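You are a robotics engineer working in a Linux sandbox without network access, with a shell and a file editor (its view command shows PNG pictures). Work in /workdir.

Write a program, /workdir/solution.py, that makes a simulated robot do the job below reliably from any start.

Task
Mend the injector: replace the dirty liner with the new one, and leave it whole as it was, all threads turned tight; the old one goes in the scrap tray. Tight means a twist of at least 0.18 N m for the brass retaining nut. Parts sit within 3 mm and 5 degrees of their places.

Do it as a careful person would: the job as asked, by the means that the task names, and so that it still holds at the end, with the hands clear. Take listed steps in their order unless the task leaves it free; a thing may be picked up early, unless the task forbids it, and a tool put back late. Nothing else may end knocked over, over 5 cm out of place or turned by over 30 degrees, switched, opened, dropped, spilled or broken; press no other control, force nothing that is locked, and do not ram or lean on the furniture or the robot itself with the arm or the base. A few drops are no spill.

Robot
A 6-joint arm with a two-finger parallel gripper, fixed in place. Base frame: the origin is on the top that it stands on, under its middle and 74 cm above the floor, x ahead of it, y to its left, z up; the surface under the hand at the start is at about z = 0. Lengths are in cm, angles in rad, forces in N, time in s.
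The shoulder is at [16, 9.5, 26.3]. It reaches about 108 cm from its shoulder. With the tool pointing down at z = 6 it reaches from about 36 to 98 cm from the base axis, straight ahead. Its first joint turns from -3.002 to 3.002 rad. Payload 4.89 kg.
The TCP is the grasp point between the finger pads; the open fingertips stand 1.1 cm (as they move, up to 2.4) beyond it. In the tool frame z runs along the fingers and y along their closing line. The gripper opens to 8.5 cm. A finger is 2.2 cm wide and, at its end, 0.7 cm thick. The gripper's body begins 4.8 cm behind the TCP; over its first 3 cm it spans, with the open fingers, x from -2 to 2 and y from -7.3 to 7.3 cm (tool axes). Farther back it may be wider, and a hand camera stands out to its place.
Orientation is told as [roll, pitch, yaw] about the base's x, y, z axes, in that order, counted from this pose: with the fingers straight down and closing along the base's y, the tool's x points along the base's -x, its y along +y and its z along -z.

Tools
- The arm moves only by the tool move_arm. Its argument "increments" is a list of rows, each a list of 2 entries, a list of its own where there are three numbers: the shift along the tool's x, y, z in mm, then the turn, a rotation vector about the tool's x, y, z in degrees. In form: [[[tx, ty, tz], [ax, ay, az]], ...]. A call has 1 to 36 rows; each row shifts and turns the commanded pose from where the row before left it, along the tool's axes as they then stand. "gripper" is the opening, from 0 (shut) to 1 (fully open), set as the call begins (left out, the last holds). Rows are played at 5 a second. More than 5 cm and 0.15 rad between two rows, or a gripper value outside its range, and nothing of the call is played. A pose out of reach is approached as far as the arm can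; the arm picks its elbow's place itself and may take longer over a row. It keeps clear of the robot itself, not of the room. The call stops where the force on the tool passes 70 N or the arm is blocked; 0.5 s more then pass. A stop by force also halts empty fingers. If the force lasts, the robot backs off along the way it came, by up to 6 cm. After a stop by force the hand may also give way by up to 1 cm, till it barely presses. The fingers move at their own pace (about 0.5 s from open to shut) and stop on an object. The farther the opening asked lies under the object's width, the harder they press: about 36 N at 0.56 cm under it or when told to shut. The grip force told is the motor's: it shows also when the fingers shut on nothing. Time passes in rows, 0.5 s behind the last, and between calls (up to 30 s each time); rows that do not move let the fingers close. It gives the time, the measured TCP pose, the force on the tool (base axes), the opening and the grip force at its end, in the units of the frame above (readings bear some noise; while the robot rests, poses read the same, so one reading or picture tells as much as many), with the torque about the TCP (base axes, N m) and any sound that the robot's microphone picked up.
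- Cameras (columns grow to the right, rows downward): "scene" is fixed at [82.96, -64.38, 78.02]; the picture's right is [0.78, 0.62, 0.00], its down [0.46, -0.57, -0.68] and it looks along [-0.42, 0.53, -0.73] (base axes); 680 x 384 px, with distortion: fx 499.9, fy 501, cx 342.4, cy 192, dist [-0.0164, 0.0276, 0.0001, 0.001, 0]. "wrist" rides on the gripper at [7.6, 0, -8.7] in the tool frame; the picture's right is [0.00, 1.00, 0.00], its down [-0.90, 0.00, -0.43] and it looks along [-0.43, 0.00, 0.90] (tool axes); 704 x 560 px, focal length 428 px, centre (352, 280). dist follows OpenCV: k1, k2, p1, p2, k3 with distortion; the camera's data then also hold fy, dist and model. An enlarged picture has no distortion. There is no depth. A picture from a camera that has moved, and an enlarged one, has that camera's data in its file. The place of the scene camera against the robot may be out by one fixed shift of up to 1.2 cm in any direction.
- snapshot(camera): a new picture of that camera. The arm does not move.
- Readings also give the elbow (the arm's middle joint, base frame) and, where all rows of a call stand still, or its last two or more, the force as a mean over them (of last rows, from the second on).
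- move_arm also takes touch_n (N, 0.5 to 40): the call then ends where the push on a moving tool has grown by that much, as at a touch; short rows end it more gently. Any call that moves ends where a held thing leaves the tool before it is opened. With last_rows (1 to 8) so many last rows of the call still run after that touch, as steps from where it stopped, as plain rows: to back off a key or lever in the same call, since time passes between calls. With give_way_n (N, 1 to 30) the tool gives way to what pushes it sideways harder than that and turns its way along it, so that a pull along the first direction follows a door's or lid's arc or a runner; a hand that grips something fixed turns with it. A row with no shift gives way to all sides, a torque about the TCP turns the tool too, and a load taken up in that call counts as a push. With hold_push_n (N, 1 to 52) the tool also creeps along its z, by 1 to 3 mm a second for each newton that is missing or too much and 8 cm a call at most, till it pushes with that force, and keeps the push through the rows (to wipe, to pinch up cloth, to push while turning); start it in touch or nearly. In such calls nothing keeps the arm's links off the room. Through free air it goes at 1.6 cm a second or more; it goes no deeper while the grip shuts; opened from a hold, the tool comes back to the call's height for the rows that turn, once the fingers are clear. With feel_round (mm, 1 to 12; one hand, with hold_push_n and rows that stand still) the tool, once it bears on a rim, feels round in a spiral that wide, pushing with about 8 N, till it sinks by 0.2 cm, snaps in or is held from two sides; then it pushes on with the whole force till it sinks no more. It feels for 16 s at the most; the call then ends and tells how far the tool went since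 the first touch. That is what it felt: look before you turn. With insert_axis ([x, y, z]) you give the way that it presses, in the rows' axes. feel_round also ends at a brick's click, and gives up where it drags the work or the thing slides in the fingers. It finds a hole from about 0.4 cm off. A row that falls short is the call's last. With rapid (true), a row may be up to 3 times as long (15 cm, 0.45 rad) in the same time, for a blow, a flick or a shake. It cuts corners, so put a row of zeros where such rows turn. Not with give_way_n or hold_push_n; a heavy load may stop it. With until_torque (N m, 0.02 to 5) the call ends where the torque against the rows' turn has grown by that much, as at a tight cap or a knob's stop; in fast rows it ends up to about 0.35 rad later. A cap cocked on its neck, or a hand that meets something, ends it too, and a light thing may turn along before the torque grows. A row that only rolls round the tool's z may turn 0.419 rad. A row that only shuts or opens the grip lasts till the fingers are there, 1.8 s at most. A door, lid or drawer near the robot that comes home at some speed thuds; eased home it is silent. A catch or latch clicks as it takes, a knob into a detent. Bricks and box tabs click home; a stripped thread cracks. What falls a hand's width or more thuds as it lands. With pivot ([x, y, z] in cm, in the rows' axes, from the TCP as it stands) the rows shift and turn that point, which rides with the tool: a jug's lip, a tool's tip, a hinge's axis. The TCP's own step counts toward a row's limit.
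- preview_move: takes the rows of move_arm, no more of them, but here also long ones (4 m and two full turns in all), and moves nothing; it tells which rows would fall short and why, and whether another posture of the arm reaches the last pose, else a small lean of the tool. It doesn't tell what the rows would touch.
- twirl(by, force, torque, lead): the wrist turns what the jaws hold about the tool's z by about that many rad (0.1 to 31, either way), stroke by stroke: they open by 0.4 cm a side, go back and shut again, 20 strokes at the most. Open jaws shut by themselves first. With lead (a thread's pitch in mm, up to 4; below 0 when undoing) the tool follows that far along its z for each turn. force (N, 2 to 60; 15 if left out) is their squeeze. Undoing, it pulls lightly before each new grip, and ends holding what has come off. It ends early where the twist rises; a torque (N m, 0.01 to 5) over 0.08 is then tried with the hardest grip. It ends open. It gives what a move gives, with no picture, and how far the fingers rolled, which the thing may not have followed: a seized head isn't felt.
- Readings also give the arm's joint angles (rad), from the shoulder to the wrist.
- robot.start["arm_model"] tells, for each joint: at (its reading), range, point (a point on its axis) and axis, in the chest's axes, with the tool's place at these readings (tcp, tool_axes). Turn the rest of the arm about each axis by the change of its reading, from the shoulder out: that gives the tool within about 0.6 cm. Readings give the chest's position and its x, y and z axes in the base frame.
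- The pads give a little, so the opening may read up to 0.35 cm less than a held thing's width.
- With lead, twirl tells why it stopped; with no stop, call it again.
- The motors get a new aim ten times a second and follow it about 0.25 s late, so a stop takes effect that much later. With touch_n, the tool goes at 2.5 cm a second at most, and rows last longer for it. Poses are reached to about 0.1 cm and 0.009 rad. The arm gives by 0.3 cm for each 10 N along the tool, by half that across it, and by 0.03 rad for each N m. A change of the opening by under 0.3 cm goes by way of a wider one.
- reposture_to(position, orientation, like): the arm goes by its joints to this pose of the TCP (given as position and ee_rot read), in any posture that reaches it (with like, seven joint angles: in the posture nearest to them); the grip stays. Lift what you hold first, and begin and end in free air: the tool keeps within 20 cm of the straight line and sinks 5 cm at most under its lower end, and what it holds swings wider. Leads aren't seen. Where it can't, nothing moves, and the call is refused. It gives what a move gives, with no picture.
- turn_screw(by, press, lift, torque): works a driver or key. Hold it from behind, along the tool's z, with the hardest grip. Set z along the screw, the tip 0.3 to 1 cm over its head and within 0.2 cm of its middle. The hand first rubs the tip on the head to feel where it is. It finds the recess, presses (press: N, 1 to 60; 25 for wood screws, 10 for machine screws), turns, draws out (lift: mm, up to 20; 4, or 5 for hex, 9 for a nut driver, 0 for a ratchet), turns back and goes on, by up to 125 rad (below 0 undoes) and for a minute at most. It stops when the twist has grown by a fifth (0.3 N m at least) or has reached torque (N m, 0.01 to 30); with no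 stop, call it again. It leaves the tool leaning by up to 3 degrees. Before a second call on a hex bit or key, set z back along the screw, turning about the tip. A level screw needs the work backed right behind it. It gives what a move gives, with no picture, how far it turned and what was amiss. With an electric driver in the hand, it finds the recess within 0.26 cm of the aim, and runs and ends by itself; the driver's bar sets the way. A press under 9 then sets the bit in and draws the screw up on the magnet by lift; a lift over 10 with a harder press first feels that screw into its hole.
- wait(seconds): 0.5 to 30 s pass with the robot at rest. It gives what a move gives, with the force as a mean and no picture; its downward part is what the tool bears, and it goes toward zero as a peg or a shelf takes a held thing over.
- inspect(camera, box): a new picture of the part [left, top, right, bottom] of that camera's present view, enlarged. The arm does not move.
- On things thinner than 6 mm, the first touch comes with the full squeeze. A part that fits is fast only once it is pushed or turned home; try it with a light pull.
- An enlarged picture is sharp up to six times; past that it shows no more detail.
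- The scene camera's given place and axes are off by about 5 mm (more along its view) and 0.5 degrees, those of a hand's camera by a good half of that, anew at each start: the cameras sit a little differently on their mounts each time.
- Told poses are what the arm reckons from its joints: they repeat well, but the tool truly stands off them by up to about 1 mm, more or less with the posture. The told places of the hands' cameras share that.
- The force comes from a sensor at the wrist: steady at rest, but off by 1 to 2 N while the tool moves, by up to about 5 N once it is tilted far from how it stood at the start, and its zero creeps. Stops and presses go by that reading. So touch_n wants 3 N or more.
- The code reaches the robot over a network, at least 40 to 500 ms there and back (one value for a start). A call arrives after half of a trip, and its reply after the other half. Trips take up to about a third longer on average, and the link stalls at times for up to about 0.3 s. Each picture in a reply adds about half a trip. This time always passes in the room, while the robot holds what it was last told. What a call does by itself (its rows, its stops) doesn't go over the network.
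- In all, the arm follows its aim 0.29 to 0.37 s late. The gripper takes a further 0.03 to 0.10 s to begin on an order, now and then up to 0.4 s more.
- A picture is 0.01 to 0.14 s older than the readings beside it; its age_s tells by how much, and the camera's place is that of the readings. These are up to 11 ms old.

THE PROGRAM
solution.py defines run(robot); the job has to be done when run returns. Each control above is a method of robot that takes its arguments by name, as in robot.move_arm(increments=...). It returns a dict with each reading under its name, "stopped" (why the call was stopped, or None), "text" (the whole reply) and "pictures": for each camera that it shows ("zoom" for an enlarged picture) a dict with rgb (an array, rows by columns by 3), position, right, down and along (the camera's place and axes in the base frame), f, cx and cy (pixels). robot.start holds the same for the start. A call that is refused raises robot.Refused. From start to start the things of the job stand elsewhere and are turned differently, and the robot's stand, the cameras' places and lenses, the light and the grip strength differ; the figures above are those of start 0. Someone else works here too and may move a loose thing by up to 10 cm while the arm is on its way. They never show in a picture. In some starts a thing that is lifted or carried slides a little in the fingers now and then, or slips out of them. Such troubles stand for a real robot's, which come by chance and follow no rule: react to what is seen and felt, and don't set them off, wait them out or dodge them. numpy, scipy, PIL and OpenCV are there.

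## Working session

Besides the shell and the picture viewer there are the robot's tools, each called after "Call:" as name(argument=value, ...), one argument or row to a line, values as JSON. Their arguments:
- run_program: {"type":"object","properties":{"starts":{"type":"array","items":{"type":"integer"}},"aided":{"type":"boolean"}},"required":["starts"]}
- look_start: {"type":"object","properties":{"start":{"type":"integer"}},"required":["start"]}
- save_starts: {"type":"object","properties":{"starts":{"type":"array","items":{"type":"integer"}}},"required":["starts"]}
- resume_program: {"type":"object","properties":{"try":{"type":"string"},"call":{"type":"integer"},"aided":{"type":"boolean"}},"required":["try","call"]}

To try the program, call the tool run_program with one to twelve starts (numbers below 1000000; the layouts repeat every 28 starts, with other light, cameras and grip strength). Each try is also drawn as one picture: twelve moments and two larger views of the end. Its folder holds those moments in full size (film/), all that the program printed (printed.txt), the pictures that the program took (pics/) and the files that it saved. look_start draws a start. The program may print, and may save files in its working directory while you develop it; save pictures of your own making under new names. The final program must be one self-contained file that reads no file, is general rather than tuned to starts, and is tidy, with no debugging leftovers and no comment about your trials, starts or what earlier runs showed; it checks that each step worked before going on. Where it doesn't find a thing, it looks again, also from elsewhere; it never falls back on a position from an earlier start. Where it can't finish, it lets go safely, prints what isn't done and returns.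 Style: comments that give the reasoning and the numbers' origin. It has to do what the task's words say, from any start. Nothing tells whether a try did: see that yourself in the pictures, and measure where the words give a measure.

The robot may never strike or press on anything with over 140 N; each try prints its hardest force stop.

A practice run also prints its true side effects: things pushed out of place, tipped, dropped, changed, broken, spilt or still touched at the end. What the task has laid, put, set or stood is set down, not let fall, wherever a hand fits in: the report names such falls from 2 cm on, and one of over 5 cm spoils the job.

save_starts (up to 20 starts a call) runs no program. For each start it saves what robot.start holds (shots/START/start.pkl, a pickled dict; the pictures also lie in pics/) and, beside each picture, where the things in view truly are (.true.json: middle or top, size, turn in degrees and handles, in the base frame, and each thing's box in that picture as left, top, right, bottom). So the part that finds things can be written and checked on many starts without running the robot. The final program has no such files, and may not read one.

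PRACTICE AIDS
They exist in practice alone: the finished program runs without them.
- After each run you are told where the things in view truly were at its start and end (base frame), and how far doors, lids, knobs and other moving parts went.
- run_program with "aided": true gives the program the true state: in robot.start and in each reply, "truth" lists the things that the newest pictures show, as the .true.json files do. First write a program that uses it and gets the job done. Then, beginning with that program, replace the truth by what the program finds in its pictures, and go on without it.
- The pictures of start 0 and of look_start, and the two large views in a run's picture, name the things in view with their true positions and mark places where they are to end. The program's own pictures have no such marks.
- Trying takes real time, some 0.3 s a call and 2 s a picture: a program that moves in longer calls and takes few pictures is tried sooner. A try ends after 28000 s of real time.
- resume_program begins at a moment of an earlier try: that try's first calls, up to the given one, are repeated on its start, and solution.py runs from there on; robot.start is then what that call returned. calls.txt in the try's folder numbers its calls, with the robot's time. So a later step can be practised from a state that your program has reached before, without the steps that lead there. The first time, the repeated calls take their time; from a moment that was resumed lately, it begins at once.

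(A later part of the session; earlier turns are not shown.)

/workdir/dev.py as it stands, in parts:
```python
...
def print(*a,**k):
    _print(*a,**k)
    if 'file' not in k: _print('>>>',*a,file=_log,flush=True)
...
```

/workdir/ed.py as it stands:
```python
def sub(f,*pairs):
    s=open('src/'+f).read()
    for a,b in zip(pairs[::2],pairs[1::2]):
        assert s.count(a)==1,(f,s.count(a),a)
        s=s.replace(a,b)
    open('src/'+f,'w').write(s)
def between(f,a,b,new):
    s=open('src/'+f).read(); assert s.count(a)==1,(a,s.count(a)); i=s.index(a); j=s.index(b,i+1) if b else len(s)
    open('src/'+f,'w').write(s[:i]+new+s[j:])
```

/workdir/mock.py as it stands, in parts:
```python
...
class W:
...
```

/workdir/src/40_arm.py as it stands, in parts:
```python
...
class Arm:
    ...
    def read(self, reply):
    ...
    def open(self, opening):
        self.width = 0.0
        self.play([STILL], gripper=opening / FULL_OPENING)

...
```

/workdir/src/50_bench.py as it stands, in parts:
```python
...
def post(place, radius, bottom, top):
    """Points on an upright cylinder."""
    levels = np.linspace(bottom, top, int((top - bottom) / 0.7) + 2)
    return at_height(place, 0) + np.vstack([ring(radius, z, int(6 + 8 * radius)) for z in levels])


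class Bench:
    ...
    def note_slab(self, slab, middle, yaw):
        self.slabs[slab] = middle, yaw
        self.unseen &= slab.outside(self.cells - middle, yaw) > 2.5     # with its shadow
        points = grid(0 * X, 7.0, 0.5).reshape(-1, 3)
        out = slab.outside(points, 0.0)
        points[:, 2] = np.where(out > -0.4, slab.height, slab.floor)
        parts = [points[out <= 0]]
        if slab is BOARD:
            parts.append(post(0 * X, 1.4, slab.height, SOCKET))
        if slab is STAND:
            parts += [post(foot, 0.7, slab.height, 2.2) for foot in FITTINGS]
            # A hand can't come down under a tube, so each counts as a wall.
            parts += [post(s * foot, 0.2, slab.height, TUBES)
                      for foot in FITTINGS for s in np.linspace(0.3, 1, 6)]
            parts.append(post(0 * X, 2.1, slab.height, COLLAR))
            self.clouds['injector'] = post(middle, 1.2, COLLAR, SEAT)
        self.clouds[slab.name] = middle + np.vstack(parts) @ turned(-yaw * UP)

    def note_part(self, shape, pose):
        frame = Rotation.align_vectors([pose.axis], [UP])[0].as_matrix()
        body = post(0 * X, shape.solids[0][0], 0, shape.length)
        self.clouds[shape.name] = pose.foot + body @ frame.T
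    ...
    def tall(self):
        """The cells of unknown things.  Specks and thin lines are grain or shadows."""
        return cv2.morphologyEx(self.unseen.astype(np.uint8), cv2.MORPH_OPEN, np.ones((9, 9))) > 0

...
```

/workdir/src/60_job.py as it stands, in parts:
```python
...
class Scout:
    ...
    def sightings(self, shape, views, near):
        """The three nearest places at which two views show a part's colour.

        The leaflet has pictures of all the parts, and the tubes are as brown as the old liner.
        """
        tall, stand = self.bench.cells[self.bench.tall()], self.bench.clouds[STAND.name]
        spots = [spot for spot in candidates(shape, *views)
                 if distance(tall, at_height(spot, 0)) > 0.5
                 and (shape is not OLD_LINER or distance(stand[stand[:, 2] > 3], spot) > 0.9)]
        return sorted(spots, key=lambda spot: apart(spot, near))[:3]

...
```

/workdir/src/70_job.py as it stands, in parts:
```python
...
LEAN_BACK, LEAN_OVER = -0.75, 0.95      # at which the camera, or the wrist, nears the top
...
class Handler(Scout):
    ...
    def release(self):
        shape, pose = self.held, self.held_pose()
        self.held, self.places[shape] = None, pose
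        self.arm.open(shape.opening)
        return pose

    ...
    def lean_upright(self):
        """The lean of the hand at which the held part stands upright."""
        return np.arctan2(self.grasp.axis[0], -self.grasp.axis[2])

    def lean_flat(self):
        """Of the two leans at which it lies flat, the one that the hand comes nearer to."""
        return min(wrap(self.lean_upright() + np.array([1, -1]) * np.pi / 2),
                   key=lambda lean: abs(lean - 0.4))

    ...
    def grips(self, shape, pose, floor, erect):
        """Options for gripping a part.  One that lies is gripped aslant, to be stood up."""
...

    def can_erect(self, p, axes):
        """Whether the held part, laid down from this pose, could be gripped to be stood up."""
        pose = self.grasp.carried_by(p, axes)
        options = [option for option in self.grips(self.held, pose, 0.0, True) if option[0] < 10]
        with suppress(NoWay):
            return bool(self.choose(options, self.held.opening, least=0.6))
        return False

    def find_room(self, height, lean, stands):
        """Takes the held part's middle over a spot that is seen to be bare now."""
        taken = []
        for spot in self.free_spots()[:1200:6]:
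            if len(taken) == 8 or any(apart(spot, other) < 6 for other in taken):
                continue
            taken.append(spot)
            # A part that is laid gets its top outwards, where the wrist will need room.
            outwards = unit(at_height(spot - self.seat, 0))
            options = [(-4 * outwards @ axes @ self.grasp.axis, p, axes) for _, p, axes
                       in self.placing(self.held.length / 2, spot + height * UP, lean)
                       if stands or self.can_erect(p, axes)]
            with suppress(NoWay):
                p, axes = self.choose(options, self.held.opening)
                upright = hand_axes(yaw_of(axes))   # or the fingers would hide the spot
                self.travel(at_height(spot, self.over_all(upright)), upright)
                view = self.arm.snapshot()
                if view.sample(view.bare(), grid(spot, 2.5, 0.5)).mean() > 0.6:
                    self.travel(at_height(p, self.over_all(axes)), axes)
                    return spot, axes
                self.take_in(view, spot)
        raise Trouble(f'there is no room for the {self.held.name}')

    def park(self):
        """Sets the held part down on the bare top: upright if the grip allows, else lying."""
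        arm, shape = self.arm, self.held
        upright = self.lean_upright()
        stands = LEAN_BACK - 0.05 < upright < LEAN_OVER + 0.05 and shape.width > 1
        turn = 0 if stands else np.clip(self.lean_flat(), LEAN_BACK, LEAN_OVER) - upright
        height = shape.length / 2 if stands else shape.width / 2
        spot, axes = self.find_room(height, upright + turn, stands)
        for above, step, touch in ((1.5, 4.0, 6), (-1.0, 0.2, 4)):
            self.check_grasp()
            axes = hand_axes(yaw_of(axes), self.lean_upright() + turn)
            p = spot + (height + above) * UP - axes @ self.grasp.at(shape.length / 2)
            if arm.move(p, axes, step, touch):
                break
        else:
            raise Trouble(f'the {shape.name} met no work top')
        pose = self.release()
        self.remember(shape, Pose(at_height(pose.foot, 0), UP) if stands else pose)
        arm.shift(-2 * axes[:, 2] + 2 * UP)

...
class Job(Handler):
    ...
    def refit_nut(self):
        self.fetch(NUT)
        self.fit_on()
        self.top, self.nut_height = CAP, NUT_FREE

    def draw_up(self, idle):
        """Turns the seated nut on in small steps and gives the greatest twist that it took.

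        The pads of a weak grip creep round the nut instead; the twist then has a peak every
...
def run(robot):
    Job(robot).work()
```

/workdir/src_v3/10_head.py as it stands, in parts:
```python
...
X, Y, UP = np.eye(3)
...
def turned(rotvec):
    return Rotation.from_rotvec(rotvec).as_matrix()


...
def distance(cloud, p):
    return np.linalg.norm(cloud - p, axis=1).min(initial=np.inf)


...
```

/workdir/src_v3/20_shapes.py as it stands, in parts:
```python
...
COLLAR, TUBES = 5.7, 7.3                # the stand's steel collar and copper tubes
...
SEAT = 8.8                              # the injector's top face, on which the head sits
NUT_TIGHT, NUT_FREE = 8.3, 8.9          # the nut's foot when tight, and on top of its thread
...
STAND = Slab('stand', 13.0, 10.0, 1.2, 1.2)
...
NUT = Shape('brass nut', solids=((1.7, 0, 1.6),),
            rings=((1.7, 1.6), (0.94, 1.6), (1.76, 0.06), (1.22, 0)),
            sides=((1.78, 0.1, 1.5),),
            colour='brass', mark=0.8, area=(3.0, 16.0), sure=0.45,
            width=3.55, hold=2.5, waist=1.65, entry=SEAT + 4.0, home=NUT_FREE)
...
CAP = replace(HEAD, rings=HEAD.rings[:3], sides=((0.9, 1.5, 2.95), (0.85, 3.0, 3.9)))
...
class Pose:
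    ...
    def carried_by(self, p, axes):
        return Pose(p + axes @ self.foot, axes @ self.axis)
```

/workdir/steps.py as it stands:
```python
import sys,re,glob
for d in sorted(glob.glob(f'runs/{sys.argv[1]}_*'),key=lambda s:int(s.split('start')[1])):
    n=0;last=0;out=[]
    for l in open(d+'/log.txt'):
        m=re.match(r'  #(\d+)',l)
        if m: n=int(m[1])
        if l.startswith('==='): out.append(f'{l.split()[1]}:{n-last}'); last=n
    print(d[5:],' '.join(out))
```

```bash
cd /workdir && python3 mock.py 164 165 0.008; cat mdbg.py; cat > m2.py <<'E'
import sys
src=open('mock.py').read().split("if __name__")[0]
exec(src)
_c=Job.choose
def choose(j,options,*a,**k):
    try: r=_c(j,options,*a,**k)
    except NoWay:
        print('   noway',sys._getframe(1).f_code.co_name,len(options)); raise
    return r
Job.choose=choose
for n in ('grip','park','nudge','fit_on','release'):
    def mk(f,n):
        def g(j,*a):
            r=f(j,*a); print('  ',n,j.held and (j.held.name,j.grasp.foot,j.grasp.axis),j.arm.p); return r
        return g
    setattr(Job,n,mk(getattr(Job,n),n))
w=W(int(sys.argv[1]),float(sys.argv[2])); run(w)
E
python3 m2.py 130 0.008 | uniq -c | tail -32;  python3 m2.py 164 0.008 | uniq -c | tail -32
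```

```text
-- 164
   slip brass nut [ 52.88 -26.38   1.2 ] [0. 0. 1.]
While taking the nut off: the part slipped from the fingers.
   slip dirty liner [ 30.19 -20.84   0.4 ] [0. 0. 1.]
While scrapping the dirty liner: the part slipped from the fingers.
   slip dirty liner [ 27.71 -18.     0.42] [-0.5   0.87  0.  ]
While scrapping the dirty liner: the part slipped from the fingers.
   FALL brass nut 6.958424632419338
   POOR GRIP septum head 0.1 3.85
While tightening the nut: the fingers shut to 1.8 cm, not on the brass nut.
   POOR GRIP septum head 0.1 3.85
While tightening the nut: the fingers shut to 1.8 cm, not on the brass nut.
   POOR GRIP septum head 0.1 3.85
While tightening the nut: the fingers shut to 1.8 cm, not on the brass nut.
   POOR GRIP septum head 0.1 3.85
While tightening the nut: the fingers shut to 1.8 cm, not on the brass nut.
Not done: tightening the nut
   False 178 332
import mock,sys
from mock import *
def wrap_(name,f):
    o=getattr(Job,name)
    def g(j,*a,**k):
        r=o(j,*a,**k); print('     ',name,f(j,r,*a)); return r
    setattr(Job,name,g)
wrap_('take',lambda j,r,sh,po,p,ax,*a:(sh.name,po.foot,po.axis,'lean',round(np.arcsin(-(ax[2,0])*-1),2),'upright',round(j.lean_upright(),2),'along',round((fingertips(sh.width)*UP-j.grasp.foot)@j.grasp.axis,2)))
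wrap_('nudge',lambda j,r,*a:mock.w.parts[a[0]].foot)
import traceback
_r=Job.recover
def rec(j,t):
    print("        ",[f.name for f in traceback.extract_tb(t.__traceback__)]); _r(j,t)
Job.recover=rec
mock.w=W(int(sys.argv[1]),0.012); run(mock.w)
     12    noway can_erect 0
      1    noway find_room 0
     12    noway can_erect 0
      1    noway find_room 0
     12    noway can_erect 0
      1    noway find_room 0
     12    noway can_erect 0
      1    noway find_room 0
     12    noway can_erect 0
      1    noway find_room 0
     12    noway can_erect 0
      1    noway find_room 0
     12    noway can_erect 0
      1    noway find_room 0
     12    noway can_erect 0
      1    noway find_room 0
     12    noway can_erect 0
      1    noway find_room 0
     12    noway can_erect 0
      1    noway find_room 0
     12    noway can_erect 0
      1    noway find_room 0
     12    noway can_erect 0
      1    noway find_room 0
     12    noway can_erect 0
      1    noway find_room 0
     12    noway can_erect 0
      1    noway find_room 0
     12    noway can_erect 0
      1    noway find_room 0
      1    release None [ 45.21 -22.23   3.58]
      1 Not done: putting the nut back, tightening the nut
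      1 While taking the nut off: the part slipped from the fingers.
      1    grip ('septum head', array([0. , 0. , 3.3]), array([ 0.,  0., -1.])) [ 49.  -25.   12.1]
      1    release None [ 49.5  -14.     3.31]
      1    park None [ 49.5  -14.     7.31]
      1    grip ('dirty liner', array([2.7 , 0.  , 8.69]), array([-0.34,  0.  , -0.94])) [ 48.69 -24.68  11.69]
      1    slip dirty liner [ 30.19 -20.84   0.4 ] [0. 0. 1.]
      1 While scrapping the dirty liner: the part slipped from the fingers.
      1    grip ('dirty liner', array([2.02, 0.  , 8.96]), array([-0.25,  0.  , -0.97])) [ 30.43 -20.96   9.58]
      1    slip dirty liner [ 27.71 -18.     0.42] [-0.5   0.87  0.  ]
      1 While scrapping the dirty liner: the part slipped from the fingers.
      1    grip ('dirty liner', array([-4.06,  0.  ,  0.44]), array([0.88, 0.  , 0.48])) [ 26.04 -15.09   2.75]
      1    release None [ 30.11 -25.54   3.13]
      1    grip ('new liner', array([0.  , 0.  , 8.98]), array([ 0.,  0., -1.])) [ 67.   -25.4    9.98]
      1    fit_on ('new liner', array([0.  , 0.  , 8.98]), array([ 0.,  0., -1.])) [ 49.   -25.    11.61]
      1    release None [ 49.   -25.    11.61]
      1    grip ('septum head', array([0. , 0. , 3.3]), array([ 0.,  0., -1.])) [ 49.5 -14.    3.3]
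      1    fit_on ('septum head', array([0. , 0. , 3.3]), array([ 0.,  0., -1.])) [ 49.   -25.    12.12]
      1    release None [ 49.   -25.    12.12]
      1    noway locate 12
      1    grip ('brass nut', array([-0.45,  0.  ,  2.67]), array([ 0.25,  0.  , -0.97])) [ 53.03 -26.56   3.9 ]
      1    fit_on ('brass nut', array([-0.45,  0.  ,  2.67]), array([ 0.25,  0.  , -0.97])) [ 49.23 -24.97  11.64]
      1    FALL brass nut 6.958424632419338
      1    release None [ 49.2  -24.98  11.47]
      1    POOR GRIP septum head 0.1 3.85
      1 While tightening the nut: the fingers shut to 1.8 cm, not on the brass nut.
      1    POOR GRIP septum head 0.1 3.85
      1 While tightening the nut: the fingers shut to 1.8 cm, not on the brass nut.
      1    POOR GRIP septum head 0.1 3.85
      1 While tightening the nut: the fingers shut to 1.8 cm, not on the brass nut.
      1    POOR GRIP septum head 0.1 3.85
      1 While tightening the nut: the fingers shut to 1.8 cm, not on the brass nut.
      1 Not done: tightening the nut
```

```bash
cd /workdir && python3 - <<'E'
from ed import *
between('70_job.py','    def can_erect(','    def find_room(','''    def can_erect(self, p, axes):
        """Whether the held part, laid down from this pose, could get the grip that rights it."""
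        options = list(self.grips(self.held, self.grasp.carried_by(p, axes), 0.0, True))
        best = min(option[0] for option in options)
        with suppress(NoWay):
            return bool(self.choose([option for option in options if option[0] < best + 0.2],
                                    self.held.opening, least=0.6))
        return False

''')
sub('70_job.py','''        """Sets the held part down on the bare top: upright if the grip allows, else lying."""
        arm, shape = self.arm, self.held
        upright = self.lean_upright()
        stands = LEAN_BACK - 0.05 < upright < LEAN_OVER + 0.05 and shape.width > 1
        turn = 0 if stands else np.clip(self.lean_flat(), LEAN_BACK, LEAN_OVER) - upright
        height = shape.length / 2 if stands else shape.width / 2
        spot, axes = self.find_room(height, upright + turn, stands)
''','''        """Sets the held part down on the bare top: upright if the grip allows, else lying."""
        arm, shape = self.arm, self.held
        upright, flat = self.lean_upright(), np.clip(self.lean_flat(), LEAN_BACK, LEAN_OVER)
        stands = LEAN_BACK - 0.05 < upright < LEAN_OVER + 0.05 and shape.width > 1
        turn, height = (0, shape.length / 2) if stands else (flat - upright, shape.width / 2)
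        if shape is NUT and not stands and abs(flat - self.lean_flat()) > 0.2:
            turn, height = np.pi, shape.length / 2      # it stays upside down for now
        spot, axes = self.find_room(height, upright + turn, stands)
''','''        self.top, self.nut_height = CAP, NUT_FREE

''','''        self.top, self.nut_height = CAP, NUT_FREE
        if abs(self.grasp.foot[0]) > 0.2 or abs(self.lean_upright()) > 0.05:
            self.release()      # the wrist can only turn a nut that is on its own axis

''')
E
python3 m2.py 130 0.008 | uniq -c | tail -22;  python3 m2.py 164 0.008 | uniq -c | tail -3
cat > mk.sh <<'E'
cd /workdir; (python3 mock.py $1 $(($1+100)) 0.008 > my/m1.txt 2>&1 &  python3 mock.py $(($1+100)) $(($1+200)) 0.008 > my/m2.txt 2>&1; wait); cat my/m1.txt my/m2.txt > my/m.txt; grep -c slip\  my/m.txt; grep -c True my/m.txt; python3 - <<'F'
for b in open('/workdir/my/m.txt').read().split('-- ')[1:]:
    if 'False' in b or 'Error' in b or 'FALL' in b or 'HITS' in b or 'POOR' in b or 'ORING' in b:
        L=b.split('\n'); o=[]
        for l in L:
            if l not in o and 'slipped from' not in l and 'Not done' not in l: o.append(l)
        print(' | '.join(x.strip() for x in o))
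F
E
sh mk.sh 200
```

```text
      1    grip ('brass nut', array([0.01, 0.  , 1.29]), array([-0.75,  0.  ,  0.66])) [ 50.21 -13.33   2.44]
      6    noway can_erect 2
      1    noway find_room 6
      4    noway can_erect 2
      1    release None [ 49.52 -35.88   2.76]
      1    park None [ 50.74 -35.38   6.26]
      1    grip ('brass nut', array([1.23, 0.  , 2.41]), array([-0.66,  0.  , -0.75])) [ 46.31 -37.19   2.44]
      1    release None [ 49.98 -13.54   2.64]
      1    park None [ 50.93 -12.62   6.14]
      1    grip ('brass nut', array([-0. ,  0. ,  2.5]), array([ 0.,  0., -1.])) [ 49.5 -14.    2.5]
      1    fit_on ('brass nut', array([-0. ,  0. ,  2.5]), array([ 0.,  0., -1.])) [ 49.   -25.    11.44]
      1    release None [ 49.   -25.    11.44]
      1    grip ('brass nut', array([-0. ,  0. ,  2.5]), array([ 0.,  0., -1.])) [ 49.  -25.   11.4]
      1    release None [ 49.   -25.    11.17]
      1    grip ('brass nut', array([-0. ,  0. ,  2.5]), array([ 0.,  0., -1.])) [ 49.   -25.    11.22]
      1    release None [ 49. -25.  11.]
      1    grip ('brass nut', array([-0. ,  0. ,  2.5]), array([-0.,  0., -1.])) [ 49.   -25.    11.05]
      1    release None [ 49.   -25.    10.82]
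      1    grip ('brass nut', array([-0. ,  0. ,  2.5]), array([-0.,  0., -1.])) [ 49.   -25.    10.87]
      1    release None [ 49.   -25.    10.72]
      1 The nut is tight at 0.39 N m.
      1 The injector is mended.
      1    release None [ 49.   -25.    10.72]
      1 The nut is tight at 0.39 N m.
      1 The injector is mended.
162
193
201 | slip brass nut [ 42.6  -17.02   0.  ] [0. 0. 1.] | slip dirty liner [ 47.39 -26.9    1.2 ] [0. 0. 1.] | While scrapping the dirty liner: the dirty liner is nowhere to be seen. | False 148 352 | 
243 | slip dirty liner [ 47.35 -27.03   1.2 ] [0. 0. 1.] | While scrapping the dirty liner: the dirty liner is nowhere to be seen. | False 172 384 | 
271 | slip dirty liner [ 46.25 -24.14   1.2 ] [0. 0. 1.] | While scrapping the dirty liner: the dirty liner is nowhere to be seen. | False 172 381 | 
280 | slip septum head [ 40.86 -15.74   1.  ] [-0.18 -0.98  0.  ] | slip septum head [ 44.42 -29.11   2.2 ] [0.3  0.95 0.  ] | While putting the head back: the fingers can not get round the septum head. | False 239 473 | 
344 | slip septum head [ 47.72 -32.83   1.  ] [-0.67 -0.75  0.  ] | slip septum head [ 49.25 -36.12   0.  ] [0. 0. 1.] | slip septum head [ 46.02 -21.73   1.2 ] [0. 0. 1.] | While putting the head back: there is no clear way for the hand. | False 145 256 | 
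348 | slip septum head [ 49.74 -28.4    2.2 ] [-0.99  0.15  0.  ] | While putting the head back: the fingers can not get round the septum head. | False 238 486 | 
370 | slip brass nut [ 45.13 -25.28   2.97] [-0.25 -0.97  0.  ] | While putting the nut back: the fingers can not get round the brass nut. | False 272 566 | 
```

```bash
cd /workdir && python3 - <<'E'
from ed import *
sub('50_bench.py','''            # A hand can't come down under a tube, so each counts as a wall.
            parts += [post(s * foot, 0.2, slab.height, TUBES)
                      for foot in FITTINGS for s in np.linspace(0.3, 1, 6)]
            parts.append(post(0 * X, 2.1, slab.height, COLLAR))
            self.clouds['injector'] = post(middle, 1.2, COLLAR, SEAT)
''','''            parts.append(post(0 * X, 2.1, slab.height, COLLAR))
            self.clouds['injector'] = post(middle, 1.2, COLLAR, SEAT)
            # A hand can't come down under a tube, so each counts as a wall.
            self.clouds['tubes'] = np.vstack([post(middle + s * foot, 0.2, slab.height, TUBES)
                                              for foot in FITTINGS @ turned(-yaw * UP)
                                              for s in np.linspace(0.3, 1, 6)])
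''')
sub('60_job.py','''        tall, stand = self.bench.cells[self.bench.tall()], self.bench.clouds[STAND.name]
''','''        tall, tubes = self.bench.cells[self.bench.tall()], self.bench.clouds['tubes']
''','''distance(stand[stand[:, 2] > 3], spot) > 0.9)]''','''distance(tubes[tubes[:, 2] > 3], spot) > 0.9)]''')
E
python3 mock.py 243 244 0.008; python3 mock.py 0 6 0.008 | grep -c True; sh build.sh
```

```text
-- 243
   slip dirty liner [ 47.35 -27.03   1.2 ] [0. 0. 1.]
While scrapping the dirty liner: the part slipped from the fingers.
The nut is tight at 0.39 N m.
The injector is mended.
   True 165 303
6
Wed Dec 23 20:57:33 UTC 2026
```

Call:
run_program(
  starts=[112,113,114,115,116,117,118,119,120,121,122,123],
)

```text
start 112: the program ran to its end; ended at 454 s after 276 calls; force stops 0; side effects: none; picture: runs/021_start112/film.png
truly, at the start (base frame, cm): new liner middle [67.0, -19.4, 4.9], turned 0.0 degrees; septum head middle [49.0, -19.0, 10.6], turned 0.0 degrees; green septum cap middle [49.0, -19.0, 12.3], turned 0.0 degrees; brass retaining nut middle [49.0, -19.0, 9.1], turned 0.0 degrees; inj scrap top [32.1, -19.4, 0.4], turned 10.0 degrees; injector stand middle [49.0, -19.0, 4.4], turned 0.0 degrees; scrap tray middle [32.1, -19.4, 1.2], turned 10.0 degrees; liner board middle [67.0, -20.0, 2.2], turned 0.0 degrees
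truly, at the end (base frame, cm): septum head middle [49.0, -18.9, 10.6], turned 1.0 degrees; green septum cap middle [49.0, -18.9, 12.3], turned 1.0 degrees; brass retaining nut middle [49.0, -18.9, 9.1], turned 169.0 degrees; dirty liner middle [32.3, -21.1, 0.8], turned 92.0 degrees; inj scrap top [31.9, -19.4, 0.4], turned 10.0 degrees; injector stand middle [49.0, -18.9, 4.4], turned 0.0 degrees; scrap tray middle [31.9, -19.4, 1.2], turned 10.0 degrees; liner board middle [67.0, -20.0, 2.2], turned 0.0 degrees; injector leaflet middle [68.6, 2.7, 13.3], turned -16.0 degrees; teal t-shirt middle [30.9, 10.8, 5.4], its own corners (two of the hem, then the upper outer ends) [[22.7, 13.8, 0.6], [26.1, 12.0, 0.5], [23.2, 6.1, 3.0], [23.5, 6.1, 0.5]], the middle of its top edge [33.4, 11.2, 9.6], 11% lying open; white laundry tub middle [32.0, 11.0, 3.8], turned 0.0 degrees
The nut is tight at 0.36 N m.
The injector is mended.

start 113: the program ran to its end; ended at 437 s after 267 calls; force stops 0; side effects: none; picture: runs/021_start113/film.png
truly, at the start (base frame, cm): new liner middle [68.6, -30.2, 4.9], turned -26.0 degrees; septum head middle [49.0, -29.0, 10.6], turned 0.0 degrees; green septum cap middle [49.0, -29.0, 12.3], turned 0.0 degrees; brass retaining nut middle [49.0, -29.0, 9.1], turned 0.0 degrees; inj scrap top [25.7, -25.7, 0.4], turned 21.0 degrees; scrap tray middle [25.7, -25.7, 1.2], turned 21.0 degrees; injector stand middle [49.0, -29.0, 4.4], turned 0.0 degrees
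truly, at the end (base frame, cm): septum head middle [48.9, -28.9, 10.6], turned 1.0 degrees; green septum cap middle [48.9, -28.9, 12.3], turned 1.0 degrees; brass retaining nut middle [49.0, -28.9, 9.1], turned 168.0 degrees; dirty liner middle [26.2, -26.0, 0.8], turned 141.0 degrees; inj scrap top [26.1, -25.9, 0.4], turned 23.0 degrees; injector stand middle [49.0, -28.9, 4.4], turned 0.0 degrees; liner board middle [68.4, -30.8, 2.2], turned -26.0 degrees; scrap tray middle [26.1, -25.9, 1.2], turned 23.0 degrees; injector leaflet middle [72.5, -7.8, 13.3], turned -13.0 degrees; teal t-shirt middle [30.9, 0.8, 5.4], its own corners (two of the hem, then the upper outer ends) [[22.7, 3.8, 0.6], [26.1, 2.0, 0.5], [23.2, -3.9, 3.0], [23.5, -3.9, 0.5]], the middle of its top edge [33.4, 1.2, 9.6], 11% lying open; white laundry tub middle [32.0, 1.0, 3.8], turned 0.0 degrees
The nut is tight at 0.33 N m.
The injector is mended.

start 114: the program ran to its end; ended at 374 s after 257 calls; force stops 0; side effects: none; picture: runs/021_start114/film.png
truly, at the start (base frame, cm): new liner middle [66.3, -29.1, 4.9], turned -2.0 degrees; septum head middle [49.0, -29.0, 10.6], turned 0.0 degrees; green septum cap middle [49.0, -29.0, 12.3], turned 0.0 degrees; brass retaining nut middle [49.0, -29.0, 9.1], turned 0.0 degrees; inj scrap top [29.3, -30.2, 0.4], turned 24.0 degrees; scrap tray middle [29.3, -30.2, 1.2], turned 24.0 degrees; injector stand middle [49.0, -29.0, 4.4], turned 0.0 degrees; teal t-shirt middle [30.9, 0.8, 5.4], its own corners (two of the hem, then the upper outer ends) [[22.7, 3.8, 0.6], [26.1, 2.0, 0.5], [23.2, -3.9, 3.0], [23.5, -3.9, 0.5]], the middle of its top edge [33.4, 1.2, 9.6], 11% lying open; white laundry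 tub middle [32.0, 1.0, 3.8], turned 0.0 degrees; liner board middle [66.3, -29.7, 2.2], turned -2.0 degrees
truly, at the end (base frame, cm): septum head middle [49.0, -28.9, 10.6], turned 0.0 degrees; green septum cap middle [49.0, -28.9, 12.3], turned 0.0 degrees; brass retaining nut middle [48.9, -28.9, 9.1], turned 80.0 degrees; dirty liner middle [29.3, -30.2, 0.8], turned 115.0 degrees; inj scrap top [29.7, -29.9, 0.4], turned 24.0 degrees; injector stand middle [48.9, -28.9, 4.4], turned 0.0 degrees; liner board middle [66.3, -29.7, 2.2], turned -2.0 degrees; scrap tray middle [29.7, -29.9, 1.2], turned 24.0 degrees; injector leaflet middle [69.8, 0.4, 13.3], turned -4.0 degrees; teal t-shirt middle [30.9, 0.8, 5.4], its own corners (two of the hem, then the upper outer ends) [[22.7, 3.8, 0.6], [26.1, 2.0, 0.5], [23.2, -3.9, 3.0], [23.5, -3.9, 0.5]], the middle of its top edge [33.4, 1.2, 9.6], 11% lying open; white laundry tub middle [32.0, 1.0, 3.8], turned 0.0 degrees
The nut is tight at 0.38 N m.
The injector is mended.

start 115: the program ran to its end; ended at 450 s after 284 calls; force stops 0; side effects: none; picture: runs/021_start115/film.png
truly, at the start (base frame, cm): new liner middle [24.4, 62.0, 4.9], turned 90.0 degrees; septum head middle [24.0, 44.0, 10.6], turned 90.0 degrees; green septum cap middle [24.0, 44.0, 12.3], turned 90.0 degrees; brass retaining nut middle [24.0, 44.0, 9.1], turned 90.0 degrees; inj scrap top [20.4, 23.8, 0.4], turned 116.0 degrees; injector stand middle [24.0, 44.0, 4.4], turned 90.0 degrees; scrap tray middle [20.4, 23.8, 1.2], turned 116.0 degrees
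truly, at the end (base frame, cm): septum head middle [23.7, 43.9, 10.6], turned 90.0 degrees; green septum cap middle [23.7, 43.9, 12.3], turned 90.0 degrees; brass retaining nut middle [23.8, 43.9, 9.1], turned 164.0 degrees; dirty liner middle [20.4, 23.5, 0.8], turned -5.0 degrees; inj scrap top [20.4, 23.6, 0.4], turned 116.0 degrees; injector stand middle [23.8, 43.9, 4.4], turned 91.0 degrees; liner board middle [25.0, 62.0, 2.2], turned 90.0 degrees; scrap tray middle [20.4, 23.6, 1.2], turned 116.0 degrees; injector leaflet middle [1.5, 65.7, 13.3], turned 90.0 degrees; teal t-shirt middle [-5.8, 25.9, 5.4], its own corners (two of the hem, then the upper outer ends) [[-8.8, 17.7, 0.6], [-7.0, 21.1, 0.5], [-1.0, 18.2, 3.0], [-1.1, 18.5, 0.5]], the middle of its top edge [-6.2, 28.4, 9.6], 11% lying open; white laundry tub middle [-6.0, 27.0, 3.8], turned 90.0 degrees
The nut is tight at 0.38 N m.
The injector is mended.

start 116: the program ran to its end; ended at 461 s after 272 calls; force stops 0; side effects: none; picture: runs/021_start116/film.png
truly, at the start (base frame, cm): new liner middle [32.4, -20.7, 4.9], turned -160.0 degrees; septum head middle [51.0, -21.0, 10.6], turned -180.0 degrees; green septum cap middle [51.0, -21.0, 12.3], turned -180.0 degrees; brass retaining nut middle [51.0, -21.0, 9.1], turned -180.0 degrees; inj scrap top [73.5, -24.4, 0.4], turned 165.0 degrees; injector stand middle [51.0, -21.0, 4.4], turned 180.0 degrees; liner board middle [32.2, -20.2, 2.2], turned -160.0 degrees; injector leaflet middle [27.4, -47.8, 13.3], turned 180.0 degrees
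truly, at the end (base frame, cm): new liner middle [51.0, -20.9, 6.5], turned -139.0 degrees; septum head middle [51.0, -20.9, 10.6], turned 153.0 degrees; green septum cap middle [51.0, -20.9, 12.3], turned 153.0 degrees; brass retaining nut middle [51.0, -20.9, 9.1], turned 136.0 degrees; dirty liner middle [73.9, -24.4, 0.8], turned -16.0 degrees; inj scrap top [73.5, -24.6, 0.4], turned 165.0 degrees; injector stand middle [51.0, -20.9, 4.4], turned -180.0 degrees; liner board middle [32.2, -20.2, 2.2], turned -160.0 degrees; scrap tray middle [73.5, -24.6, 1.2], turned 165.0 degrees; injector leaflet middle [27.4, -47.8, 13.3], turned 180.0 degrees; teal t-shirt middle [69.1, -50.8, 5.4], its own corners (two of the hem, then the upper outer ends) [[77.3, -53.8, 0.6], [73.9, -52.0, 0.5], [76.8, -46.1, 3.0], [76.5, -46.1, 0.5]], the middle of its top edge [66.6, -51.2, 9.6], 11% lying open; white laundry tub middle [68.0, -51.0, 3.8], turned 180.0 degrees
The nut is tight at 0.36 N m.
The injector is mended.

start 117: the program ran to its end; ended at 612 s after 410 calls; force stops 0; side effects: none; picture: runs/021_start117/film.png
truly, at the start (base frame, cm): new liner middle [65.8, -29.1, 4.9], turned 5.0 degrees; septum head middle [49.0, -29.0, 10.6], turned 0.0 degrees; green septum cap middle [49.0, -29.0, 12.3], turned 0.0 degrees; brass retaining nut middle [49.0, -29.0, 9.1], turned 0.0 degrees; inj scrap top [30.5, -28.3, 0.4], turned 16.0 degrees; injector stand middle [49.0, -29.0, 4.4], turned 0.0 degrees; injector leaflet middle [71.7, -7.1, 13.3], turned -16.0 degrees; teal t-shirt middle [30.9, 0.8, 5.4], its own corners (two of the hem, then the upper outer ends) [[22.7, 3.8, 0.6], [26.1, 2.0, 0.5], [23.2, -3.9, 3.0], [23.5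, -3.9, 0.5]], the middle of its top edge [33.4, 1.2, 9.6], 11% lying open; liner board middle [65.9, -29.7, 2.2], turned 5.0 degrees; white laundry tub middle [32.0, 1.0, 3.8], turned 0.0 degrees; scrap tray middle [30.5, -28.3, 1.2], turned 16.0 degrees
truly, at the end (base frame, cm): septum head middle [49.0, -28.9, 10.6], turned 9.0 degrees; green septum cap middle [49.0, -28.9, 12.3], turned 9.0 degrees; brass retaining nut middle [49.0, -29.0, 9.1], turned -114.0 degrees; dirty liner middle [30.6, -27.8, 0.8], turned 132.0 degrees; inj scrap top [30.9, -28.4, 0.4], turned 16.0 degrees; injector stand middle [49.0, -29.0, 4.4], turned 0.0 degrees; liner board middle [65.8, -29.7, 2.2], turned 5.0 degrees; scrap tray middle [30.9, -28.4, 1.2], turned 16.0 degrees; injector leaflet middle [71.7, -7.1, 13.3], turned -16.0 degrees; teal t-shirt middle [30.9, 0.8, 5.4], its own corners (two of the hem, then the upper outer ends) [[22.7, 3.8, 0.6], [26.1, 2.0, 0.5], [23.2, -3.9, 3.0], [23.5, -3.9, 0.5]], the middle of its top edge [33.4, 1.2, 9.6], 11% lying open; white laundry tub middle [32.0, 1.0, 3.8], turned 0.0 degrees
While taking the nut off: the part slipped from the fingers.
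While taking the head off: the part slipped from the fingers.
The nut is tight at 0.52 N m.
The injector is mended.

start 118: the program ran to its end; ended at 402 s after 279 calls; force stops 0; side effects: none; picture: runs/021_start118/film.png
truly, at the start (base frame, cm): new liner middle [65.0, -34.4, 4.9], turned -12.0 degrees; septum head middle [49.0, -34.0, 10.6], turned 0.0 degrees; green septum cap middle [49.0, -34.0, 12.3], turned 0.0 degrees; brass retaining nut middle [49.0, -34.0, 9.1], turned 0.0 degrees; inj scrap top [24.9, -31.3, 0.4], turned 0.0 degrees; teal t-shirt middle [30.9, -4.2, 5.4], its own corners (two of the hem, then the upper outer ends) [[22.7, -1.2, 0.6], [26.1, -3.0, 0.5], [23.2, -8.9, 3.0], [23.5, -8.9, 0.5]], the middle of its top edge [33.4, -3.8, 9.6], 11% lying open; white laundry tub middle [32.0, -4.0, 3.8], turned 0.0 degrees; injector leaflet middle [71.5, -4.2, 13.3], turned -2.0 degrees; injector stand middle [49.0, -34.0, 4.4], turned 0.0 degrees; liner board middle [64.9, -35.0, 2.2], turned -12.0 degrees; scrap tray middle [24.9, -31.3, 1.2], turned 0.0 degrees
truly, at the end (base frame, cm): septum head middle [48.9, -33.9, 10.6], turned 2.0 degrees; green septum cap middle [48.9, -33.9, 12.3], turned 2.0 degrees; brass retaining nut middle [48.9, -33.9, 9.1], turned 157.0 degrees; dirty liner middle [24.6, -31.5, 0.8], turned -89.0 degrees; inj scrap top [24.9, -31.3, 0.4], turned 0.0 degrees; injector stand middle [48.9, -33.9, 4.4], turned 0.0 degrees; liner board middle [64.8, -34.9, 2.2], turned -11.0 degrees; scrap tray middle [24.9, -31.3, 1.2], turned 0.0 degrees; teal t-shirt middle [30.9, -4.2, 5.4], its own corners (two of the hem, then the upper outer ends) [[22.7, -1.2, 0.6], [26.1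, -3.0, 0.5], [23.2, -8.9, 3.0], [23.5, -8.9, 0.5]], the middle of its top edge [33.4, -3.8, 9.6], 11% lying open; injector leaflet middle [71.5, -4.2, 13.3], turned -2.0 degrees; white laundry tub middle [32.0, -4.0, 3.8], turned 0.0 degrees
The nut is tight at 0.33 N m.
The injector is mended.

start 119: the program ran to its end; ended at 414 s after 261 calls; force stops 0; side effects: none; picture: runs/021_start119/film.png
truly, at the start (base frame, cm): new liner middle [68.4, -29.3, 4.9], turned -6.0 degrees; septum head middle [49.0, -29.0, 10.6], turned 0.0 degrees; green septum cap middle [49.0, -29.0, 12.3], turned 0.0 degrees; brass retaining nut middle [49.0, -29.0, 9.1], turned 0.0 degrees; inj scrap top [30.1, -24.1, 0.4], turned -19.0 degrees; scrap tray middle [30.1, -24.1, 1.2], turned -19.0 degrees; injector stand middle [49.0, -29.0, 4.4], turned 0.0 degrees
truly, at the end (base frame, cm): septum head middle [49.0, -28.9, 10.6], turned 1.0 degrees; green septum cap middle [49.0, -28.9, 12.3], turned 1.0 degrees; brass retaining nut middle [49.0, -29.0, 9.1], turned 165.0 degrees; dirty liner middle [30.3, -24.4, 0.8], turned -110.0 degrees; inj scrap top [30.1, -24.1, 0.4], turned -19.0 degrees; injector stand middle [49.0, -29.0, 4.4], turned 0.0 degrees; liner board middle [68.4, -29.9, 2.2], turned -6.0 degrees; scrap tray middle [30.1, -24.1, 1.2], turned -19.0 degrees; injector leaflet middle [70.9, -1.4, 13.3], turned -11.0 degrees; teal t-shirt middle [30.9, 0.8, 5.4], its own corners (two of the hem, then the upper outer ends) [[22.7, 3.8, 0.6], [26.1, 2.0, 0.5], [23.2, -3.9, 3.0], [23.5, -3.9, 0.5]], the middle of its top edge [33.4, 1.2, 9.6], 11% lying open; white laundry tub middle [32.0, 1.0, 3.8], turned 0.0 degrees
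The nut is tight at 0.38 N m.
The injector is mended.

start 120: the program ran to its end; ended at 356 s after 254 calls; force stops 0; side effects: none; picture: runs/021_start120/film.png
truly, at the start (base frame, cm): new liner middle [63.9, -29.1, 4.9], turned -7.0 degrees; septum head middle [49.0, -29.0, 10.6], turned 0.0 degrees; green septum cap middle [49.0, -29.0, 12.3], turned 0.0 degrees; brass retaining nut middle [49.0, -29.0, 9.1], turned 0.0 degrees; inj scrap top [31.9, -25.5, 0.4], turned 14.0 degrees; injector stand middle [49.0, -29.0, 4.4], turned 0.0 degrees; scrap tray middle [31.9, -25.5, 1.2], turned 14.0 degrees
truly, at the end (base frame, cm): septum head middle [48.8, -29.1, 10.6], turned 2.0 degrees; green septum cap middle [48.8, -29.1, 12.3], turned 2.0 degrees; brass retaining nut middle [48.8, -29.1, 9.1], turned 133.0 degrees; dirty liner middle [31.9, -25.6, 0.8], turned 136.0 degrees; inj scrap top [32.2, -25.5, 0.4], turned 15.0 degrees; injector stand middle [48.8, -29.1, 4.4], turned 0.0 degrees; liner board middle [63.9, -29.6, 2.2], turned -7.0 degrees; scrap tray middle [32.2, -25.5, 1.2], turned 15.0 degrees; injector leaflet middle [72.5, -4.0, 13.3], turned 5.0 degrees; teal t-shirt middle [30.9, 0.8, 5.4], its own corners (two of the hem, then the upper outer ends) [[22.7, 3.8, 0.6], [26.1, 2.0, 0.5], [23.2, -3.9, 3.0], [23.5, -3.9, 0.5]], the middle of its top edge [33.4, 1.2, 9.6], 11% lying open; white laundry tub middle [32.0, 1.0, 3.8], turned 0.0 degrees
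The nut is tight at 0.39 N m.
The injector is mended.

start 121: the program ran to its end; ended at 404 s after 275 calls; force stops 0; side effects: none; picture: runs/021_start121/film.png
truly, at the start (base frame, cm): new liner middle [68.2, -34.3, 4.9], turned 3.0 degrees; septum head middle [49.0, -34.0, 10.6], turned 0.0 degrees; green septum cap middle [49.0, -34.0, 12.3], turned 0.0 degrees; brass retaining nut middle [49.0, -34.0, 9.1], turned 0.0 degrees; inj scrap top [31.5, -30.4, 0.4], turned -21.0 degrees; injector leaflet middle [69.1, -6.3, 13.3], turned 20.0 degrees; injector stand middle [49.0, -34.0, 4.4], turned 0.0 degrees; liner board middle [68.2, -34.9, 2.2], turned 3.0 degrees; scrap tray middle [31.5, -30.4, 1.2], turned -21.0 degrees; teal t-shirt middle [30.9, -4.2, 5.4], its own corners (two of the hem, then the upper outer ends) [[22.7, -1.2, 0.6], [26.1, -3.0, 0.5], [23.2, -9.0, 3.0], [23.5, -8.9, 0.5]], the middle of its top edge [33.4, -3.8, 9.6], 11% lying open
truly, at the end (base frame, cm): septum head middle [49.0, -34.0, 10.6], turned 3.0 degrees; green septum cap middle [49.0, -34.0, 12.3], turned 3.0 degrees; brass retaining nut middle [49.0, -34.0, 9.1], turned 170.0 degrees; dirty liner middle [31.6, -30.5, 0.8], turned -140.0 degrees; inj scrap top [31.2, -30.2, 0.4], turned -21.0 degrees; injector stand middle [49.0, -34.0, 4.4], turned 0.0 degrees; scrap tray middle [31.2, -30.2, 1.2], turned -21.0 degrees; liner board middle [68.2, -34.9, 2.2], turned 3.0 degrees; injector leaflet middle [69.1, -6.3, 13.3], turned 20.0 degrees; teal t-shirt middle [30.9, -4.2, 5.4], its own corners (two of the hem, then the upper outer ends) [[22.7, -1.2, 0.6], [26.1, -3.0, 0.5], [23.2, -9.0, 3.0], [23.5, -8.9, 0.5]], the middle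 of its top edge [33.4, -3.8, 9.6], 11% lying open; white laundry tub middle [32.0, -4.0, 3.8], turned 0.0 degrees
The nut is tight at 0.35 N m.
The injector is mended.

start 122: the program ran to its end; ended at 371 s after 253 calls; force stops 0; side effects: none; picture: runs/021_start122/film.png
truly, at the start (base frame, cm): new liner middle [63.0, -24.2, 4.9], turned -6.0 degrees; septum head middle [49.0, -24.0, 10.6], turned 0.0 degrees; green septum cap middle [49.0, -24.0, 12.3], turned 0.0 degrees; brass retaining nut middle [49.0, -24.0, 9.1], turned 0.0 degrees; inj scrap top [30.4, -22.2, 0.4], turned -40.0 degrees; injector stand middle [49.0, -24.0, 4.4], turned 0.0 degrees; scrap tray middle [30.4, -22.2, 1.2], turned -40.0 degrees; liner board middle [62.9, -24.8, 2.2], turned -6.0 degrees
truly, at the end (base frame, cm): septum head middle [49.0, -23.9, 10.6], turned 0.0 degrees; green septum cap middle [49.0, -23.9, 12.3], turned 0.0 degrees; brass retaining nut middle [49.0, -23.9, 9.1], turned 164.0 degrees; dirty liner middle [30.1, -22.1, 0.8], turned -129.0 degrees; inj scrap top [30.0, -21.9, 0.4], turned -40.0 degrees; injector stand middle [49.0, -23.9, 4.4], turned 0.0 degrees; liner board middle [62.9, -24.8, 2.2], turned -6.0 degrees; scrap tray middle [30.0, -21.9, 1.2], turned -40.0 degrees; teal t-shirt middle [30.9, 5.8, 5.4], its own corners (two of the hem, then the upper outer ends) [[22.7, 8.8, 0.6], [26.1, 7.0, 0.5], [23.2, 1.1, 3.0], [23.5, 1.1, 0.5]], the middle of its top edge [33.4, 6.2, 9.6], 11% lying open; injector leaflet middle [69.6, 7.7, 13.3], turned -3.0 degrees; white laundry tub middle [32.0, 6.0, 3.8], turned 0.0 degrees
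The nut is tight at 0.45 N m.
The injector is mended.

start 123: the program ran to its end; ended at 527 s after 414 calls; force stops 0; side effects: none; picture: runs/021_start123/film.png
truly, at the start (base frame, cm): new liner middle [65.8, -29.4, 4.9], turned 3.0 degrees; septum head middle [49.0, -29.0, 10.6], turned 0.0 degrees; green septum cap middle [49.0, -29.0, 12.3], turned 0.0 degrees; brass retaining nut middle [49.0, -29.0, 9.1], turned 0.0 degrees; inj scrap top [29.3, -31.6, 0.4], turned -20.0 degrees; scrap tray middle [29.3, -31.6, 1.2], turned -20.0 degrees
truly, at the end (base frame, cm): septum head middle [49.0, -28.9, 10.6], turned -1.0 degrees; green septum cap middle [49.0, -28.9, 12.3], turned -1.0 degrees; brass retaining nut middle [49.0, -28.9, 9.1], turned 146.0 degrees; dirty liner middle [29.3, -31.8, 0.8], turned -110.0 degrees; inj scrap top [29.2, -31.6, 0.4], turned -20.0 degrees; injector stand middle [49.0, -28.9, 4.4], turned 1.0 degrees; liner board middle [65.9, -30.0, 2.2], turned 3.0 degrees; scrap tray middle [29.2, -31.6, 1.2], turned -20.0 degrees; injector leaflet middle [67.5, -3.0, 13.3], turned -9.0 degrees; teal t-shirt middle [30.9, 0.8, 5.4], its own corners (two of the hem, then the upper outer ends) [[22.7, 3.8, 0.6], [26.1, 2.0, 0.5], [23.2, -3.9, 3.0], [23.5, -3.9, 0.5]], the middle of its top edge [33.4, 1.2, 9.6], 11% lying open; white laundry tub middle [32.0, 1.0, 3.8], turned 0.0 degrees
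While putting the nut back: the part slipped from the fingers.
The nut is tight at 0.48 N m.
The injector is mended.
```

```bash
cd /workdir && ls runs/021_start117/film; for s in 117 123; do echo "--- $s"; grep "===\|>>>\|^park\|^nudge\|^examine\|^sits\|^see_nut\|^grip" runs/021_start$s/log.txt | sed 's/park -> None.*/park/' | cut -c1-150; done; python3 steps.py 021
```

```text
00_0s.png
01_21s.png
02_54s.png
03_83s.png
04_115s.png
05_146s.png
06_194s.png
07_245s.png
08_305s.png
09_379s.png
10_500s.png
11_612s.png
--- 117
=== survey -> None 
see_nut -> 8.39 
grip -> None brass nut grasp [0.03 0.   2.54] [ 0.005  0.    -1.   ]
grip -> None brass nut grasp [-0.017  0.     2.595] [ 0.004  0.    -1.   ]
grip -> None brass nut grasp [-0.015  0.     2.58 ] [-0.  0. -1.]
grip -> None brass nut grasp [-0.005  0.     2.615] [-0.003  0.    -1.   ]
>>> While taking the nut off: the part slipped from the fingers.
examine -> Pose([ 42.4  -36.53   1.69],[-0.01  0.02 -1.  ],0.57) 
=== remove_nut -> None 
grip -> None septum head grasp [0.04 0.   3.48] [-0.002  0.    -1.   ]
>>> While taking the head off: the part slipped from the fingers.
examine -> Pose([ 49.08 -28.99   8.76],[-0.    0.01  1.  ],0.55) 
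grip -> None septum head grasp [0.052 0.    3.28 ] [-0.004  0.    -1.   ]
park
=== remove_head -> None 
grip -> None dirty liner grasp [2.676 0.    8.699] [-0.341  0.    -0.94 ]
=== scrap_liner -> None 
grip -> None new liner grasp [0.052 0.    9.05 ] [-0.002  0.    -1.   ]
sits -> True 
=== insert_liner -> None 
grip -> None septum head grasp [0.017 0.    3.28 ] [-0.002  0.    -1.   ]
sits -> True 
=== refit_head -> None 
examine -> Pose([ 42.43 -36.57   1.63],[-0.01  0.02 -1.  ],0.57) 
grip -> None brass nut grasp [-0.058  0.     1.112] [-0.629  0.     0.778]
park
examine -> Pose([ 49.42 -37.92   1.82],[-0.84 -0.55  0.02],0.52) 
grip -> None brass nut grasp [1.314 0.    2.416] [-0.645  0.    -0.764]
park
grip -> None brass nut grasp [0.013 0.    2.47 ] [ 0.001  0.    -1.   ]
=== refit_nut -> None 
grip -> None brass nut grasp [-0.053  0.     2.51 ] [ 0.004  0.    -1.   ]
grip -> None brass nut grasp [0.066 0.    2.495] [ 0.  0. -1.]
grip -> None brass nut grasp [-0.015  0.     2.411] [ 0.005  0.    -1.   ]
grip -> None brass nut grasp [-0.004  0.     2.616] [ 0.  0. -1.]
see_nut -> 8.45 
>>> The nut is tight at 0.52 N m.
=== tighten -> None 
>>> The injector is mended.
--- 123
=== survey -> None 
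see_nut -> 8.43 
grip -> None brass nut grasp [-0.059  0.     2.57 ] [ 0.  0. -1.]
grip -> None brass nut grasp [0.008 0.    2.555] [-0.002  0.    -1.   ]
grip -> None brass nut grasp [0.017 0.    2.579] [-0.  0. -1.]
grip -> None brass nut grasp [0.02  0.    2.604] [-0.001  0.    -1.   ]
park
=== remove_nut -> None 
grip -> None septum head grasp [0.01 0.   3.31] [ 0.003  0.    -1.   ]
park
=== remove_head -> None 
grip -> None dirty liner grasp [2.901 0.    8.857] [-0.355  0.    -0.935]
=== scrap_liner -> None 
grip -> None new liner grasp [0.008 0.    9.369] [-0.002  0.    -1.   ]
sits -> True 
=== insert_liner -> None 
grip -> None septum head grasp [-0.019  0.     3.098] [ 0.009  0.    -1.   ]
sits -> True 
=== refit_head -> None 
grip -> None brass nut grasp [-0.017  0.     2.349] [ 0.01  0.   -1.  ]
>>> While putting the nut back: the part slipped from the fingers.
examine -> Pose([ 56.6  -38.21   1.48],[-0.01  0.02 -1.  ],0.60) 
grip -> None brass nut grasp [-0.116  0.     1.259] [-0.464  0.     0.886]
park
examine -> Pose([ 49.34 -40.39   1.67],[-0.05  0.03 -1.  ],0.56) 
grip -> None brass nut grasp [0.024 0.    1.228] [-0.652  0.     0.756]
park
examine -> Pose([ 50.13 -40.06   1.76],[-0.76 -0.65 -0.01],0.52) 
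grip -> None brass nut grasp [1.251 0.    2.377] [-0.665  0.    -0.747]
park
grip -> None brass nut grasp [0.022 0.    2.52 ] [-0.004  0.    -1.   ]
=== refit_nut -> None 
grip -> None brass nut grasp [-0.025  0.     2.49 ] [-0.  0. -1.]
grip -> None brass nut grasp [-0.075  0.     2.445] [ 0.  0. -1.]
grip -> None brass nut grasp [-0.038  0.     2.52 ] [ 0.004  0.    -1.   ]
grip -> None brass nut grasp [-0.014  0.     2.675] [ 0.002  0.    -1.   ]
see_nut -> 8.42 
>>> The nut is tight at 0.48 N m.
=== tighten -> None 
>>> The injector is mended.
021_start112 survey:17 remove_nut:63 remove_head:24 scrap_liner:24 insert_liner:29 refit_head:28 refit_nut:32 tighten:58
021_start113 survey:17 remove_nut:50 remove_head:30 scrap_liner:30 insert_liner:33 refit_head:37 refit_nut:29 tighten:40
021_start114 survey:17 remove_nut:48 remove_head:24 scrap_liner:30 insert_liner:29 refit_head:29 refit_nut:33 tighten:46
021_start115 survey:17 remove_nut:51 remove_head:30 scrap_liner:30 insert_liner:35 refit_head:35 refit_nut:26 tighten:59
021_start116 survey:17 remove_nut:62 remove_head:28 scrap_liner:30 insert_liner:32 refit_head:34 refit_nut:26 tighten:42
021_start117 survey:17 remove_nut:78 remove_head:59 scrap_liner:25 insert_liner:31 refit_head:40 refit_nut:114 tighten:45
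021_start118 survey:17 remove_nut:53 remove_head:30 scrap_liner:30 insert_liner:27 refit_head:37 refit_nut:32 tighten:52
021_start119 survey:17 remove_nut:53 remove_head:30 scrap_liner:30 insert_liner:33 refit_head:31 refit_nut:23 tighten:43
021_start120 survey:17 remove_nut:55 remove_head:24 scrap_liner:25 insert_liner:35 refit_head:32 refit_nut:26 tighten:39
021_start121 survey:17 remove_nut:57 remove_head:24 scrap_liner:26 insert_liner:33 refit_head:28 refit_nut:32 tighten:57
021_start122 survey:17 remove_nut:61 remove_head:24 scrap_liner:29 insert_liner:26 refit_head:31 refit_nut:27 tighten:37
021_start123 survey:18 remove_nut:59 remove_head:30 scrap_liner:26 insert_liner:32 refit_head:33 refit_nut:166 tighten:49
```

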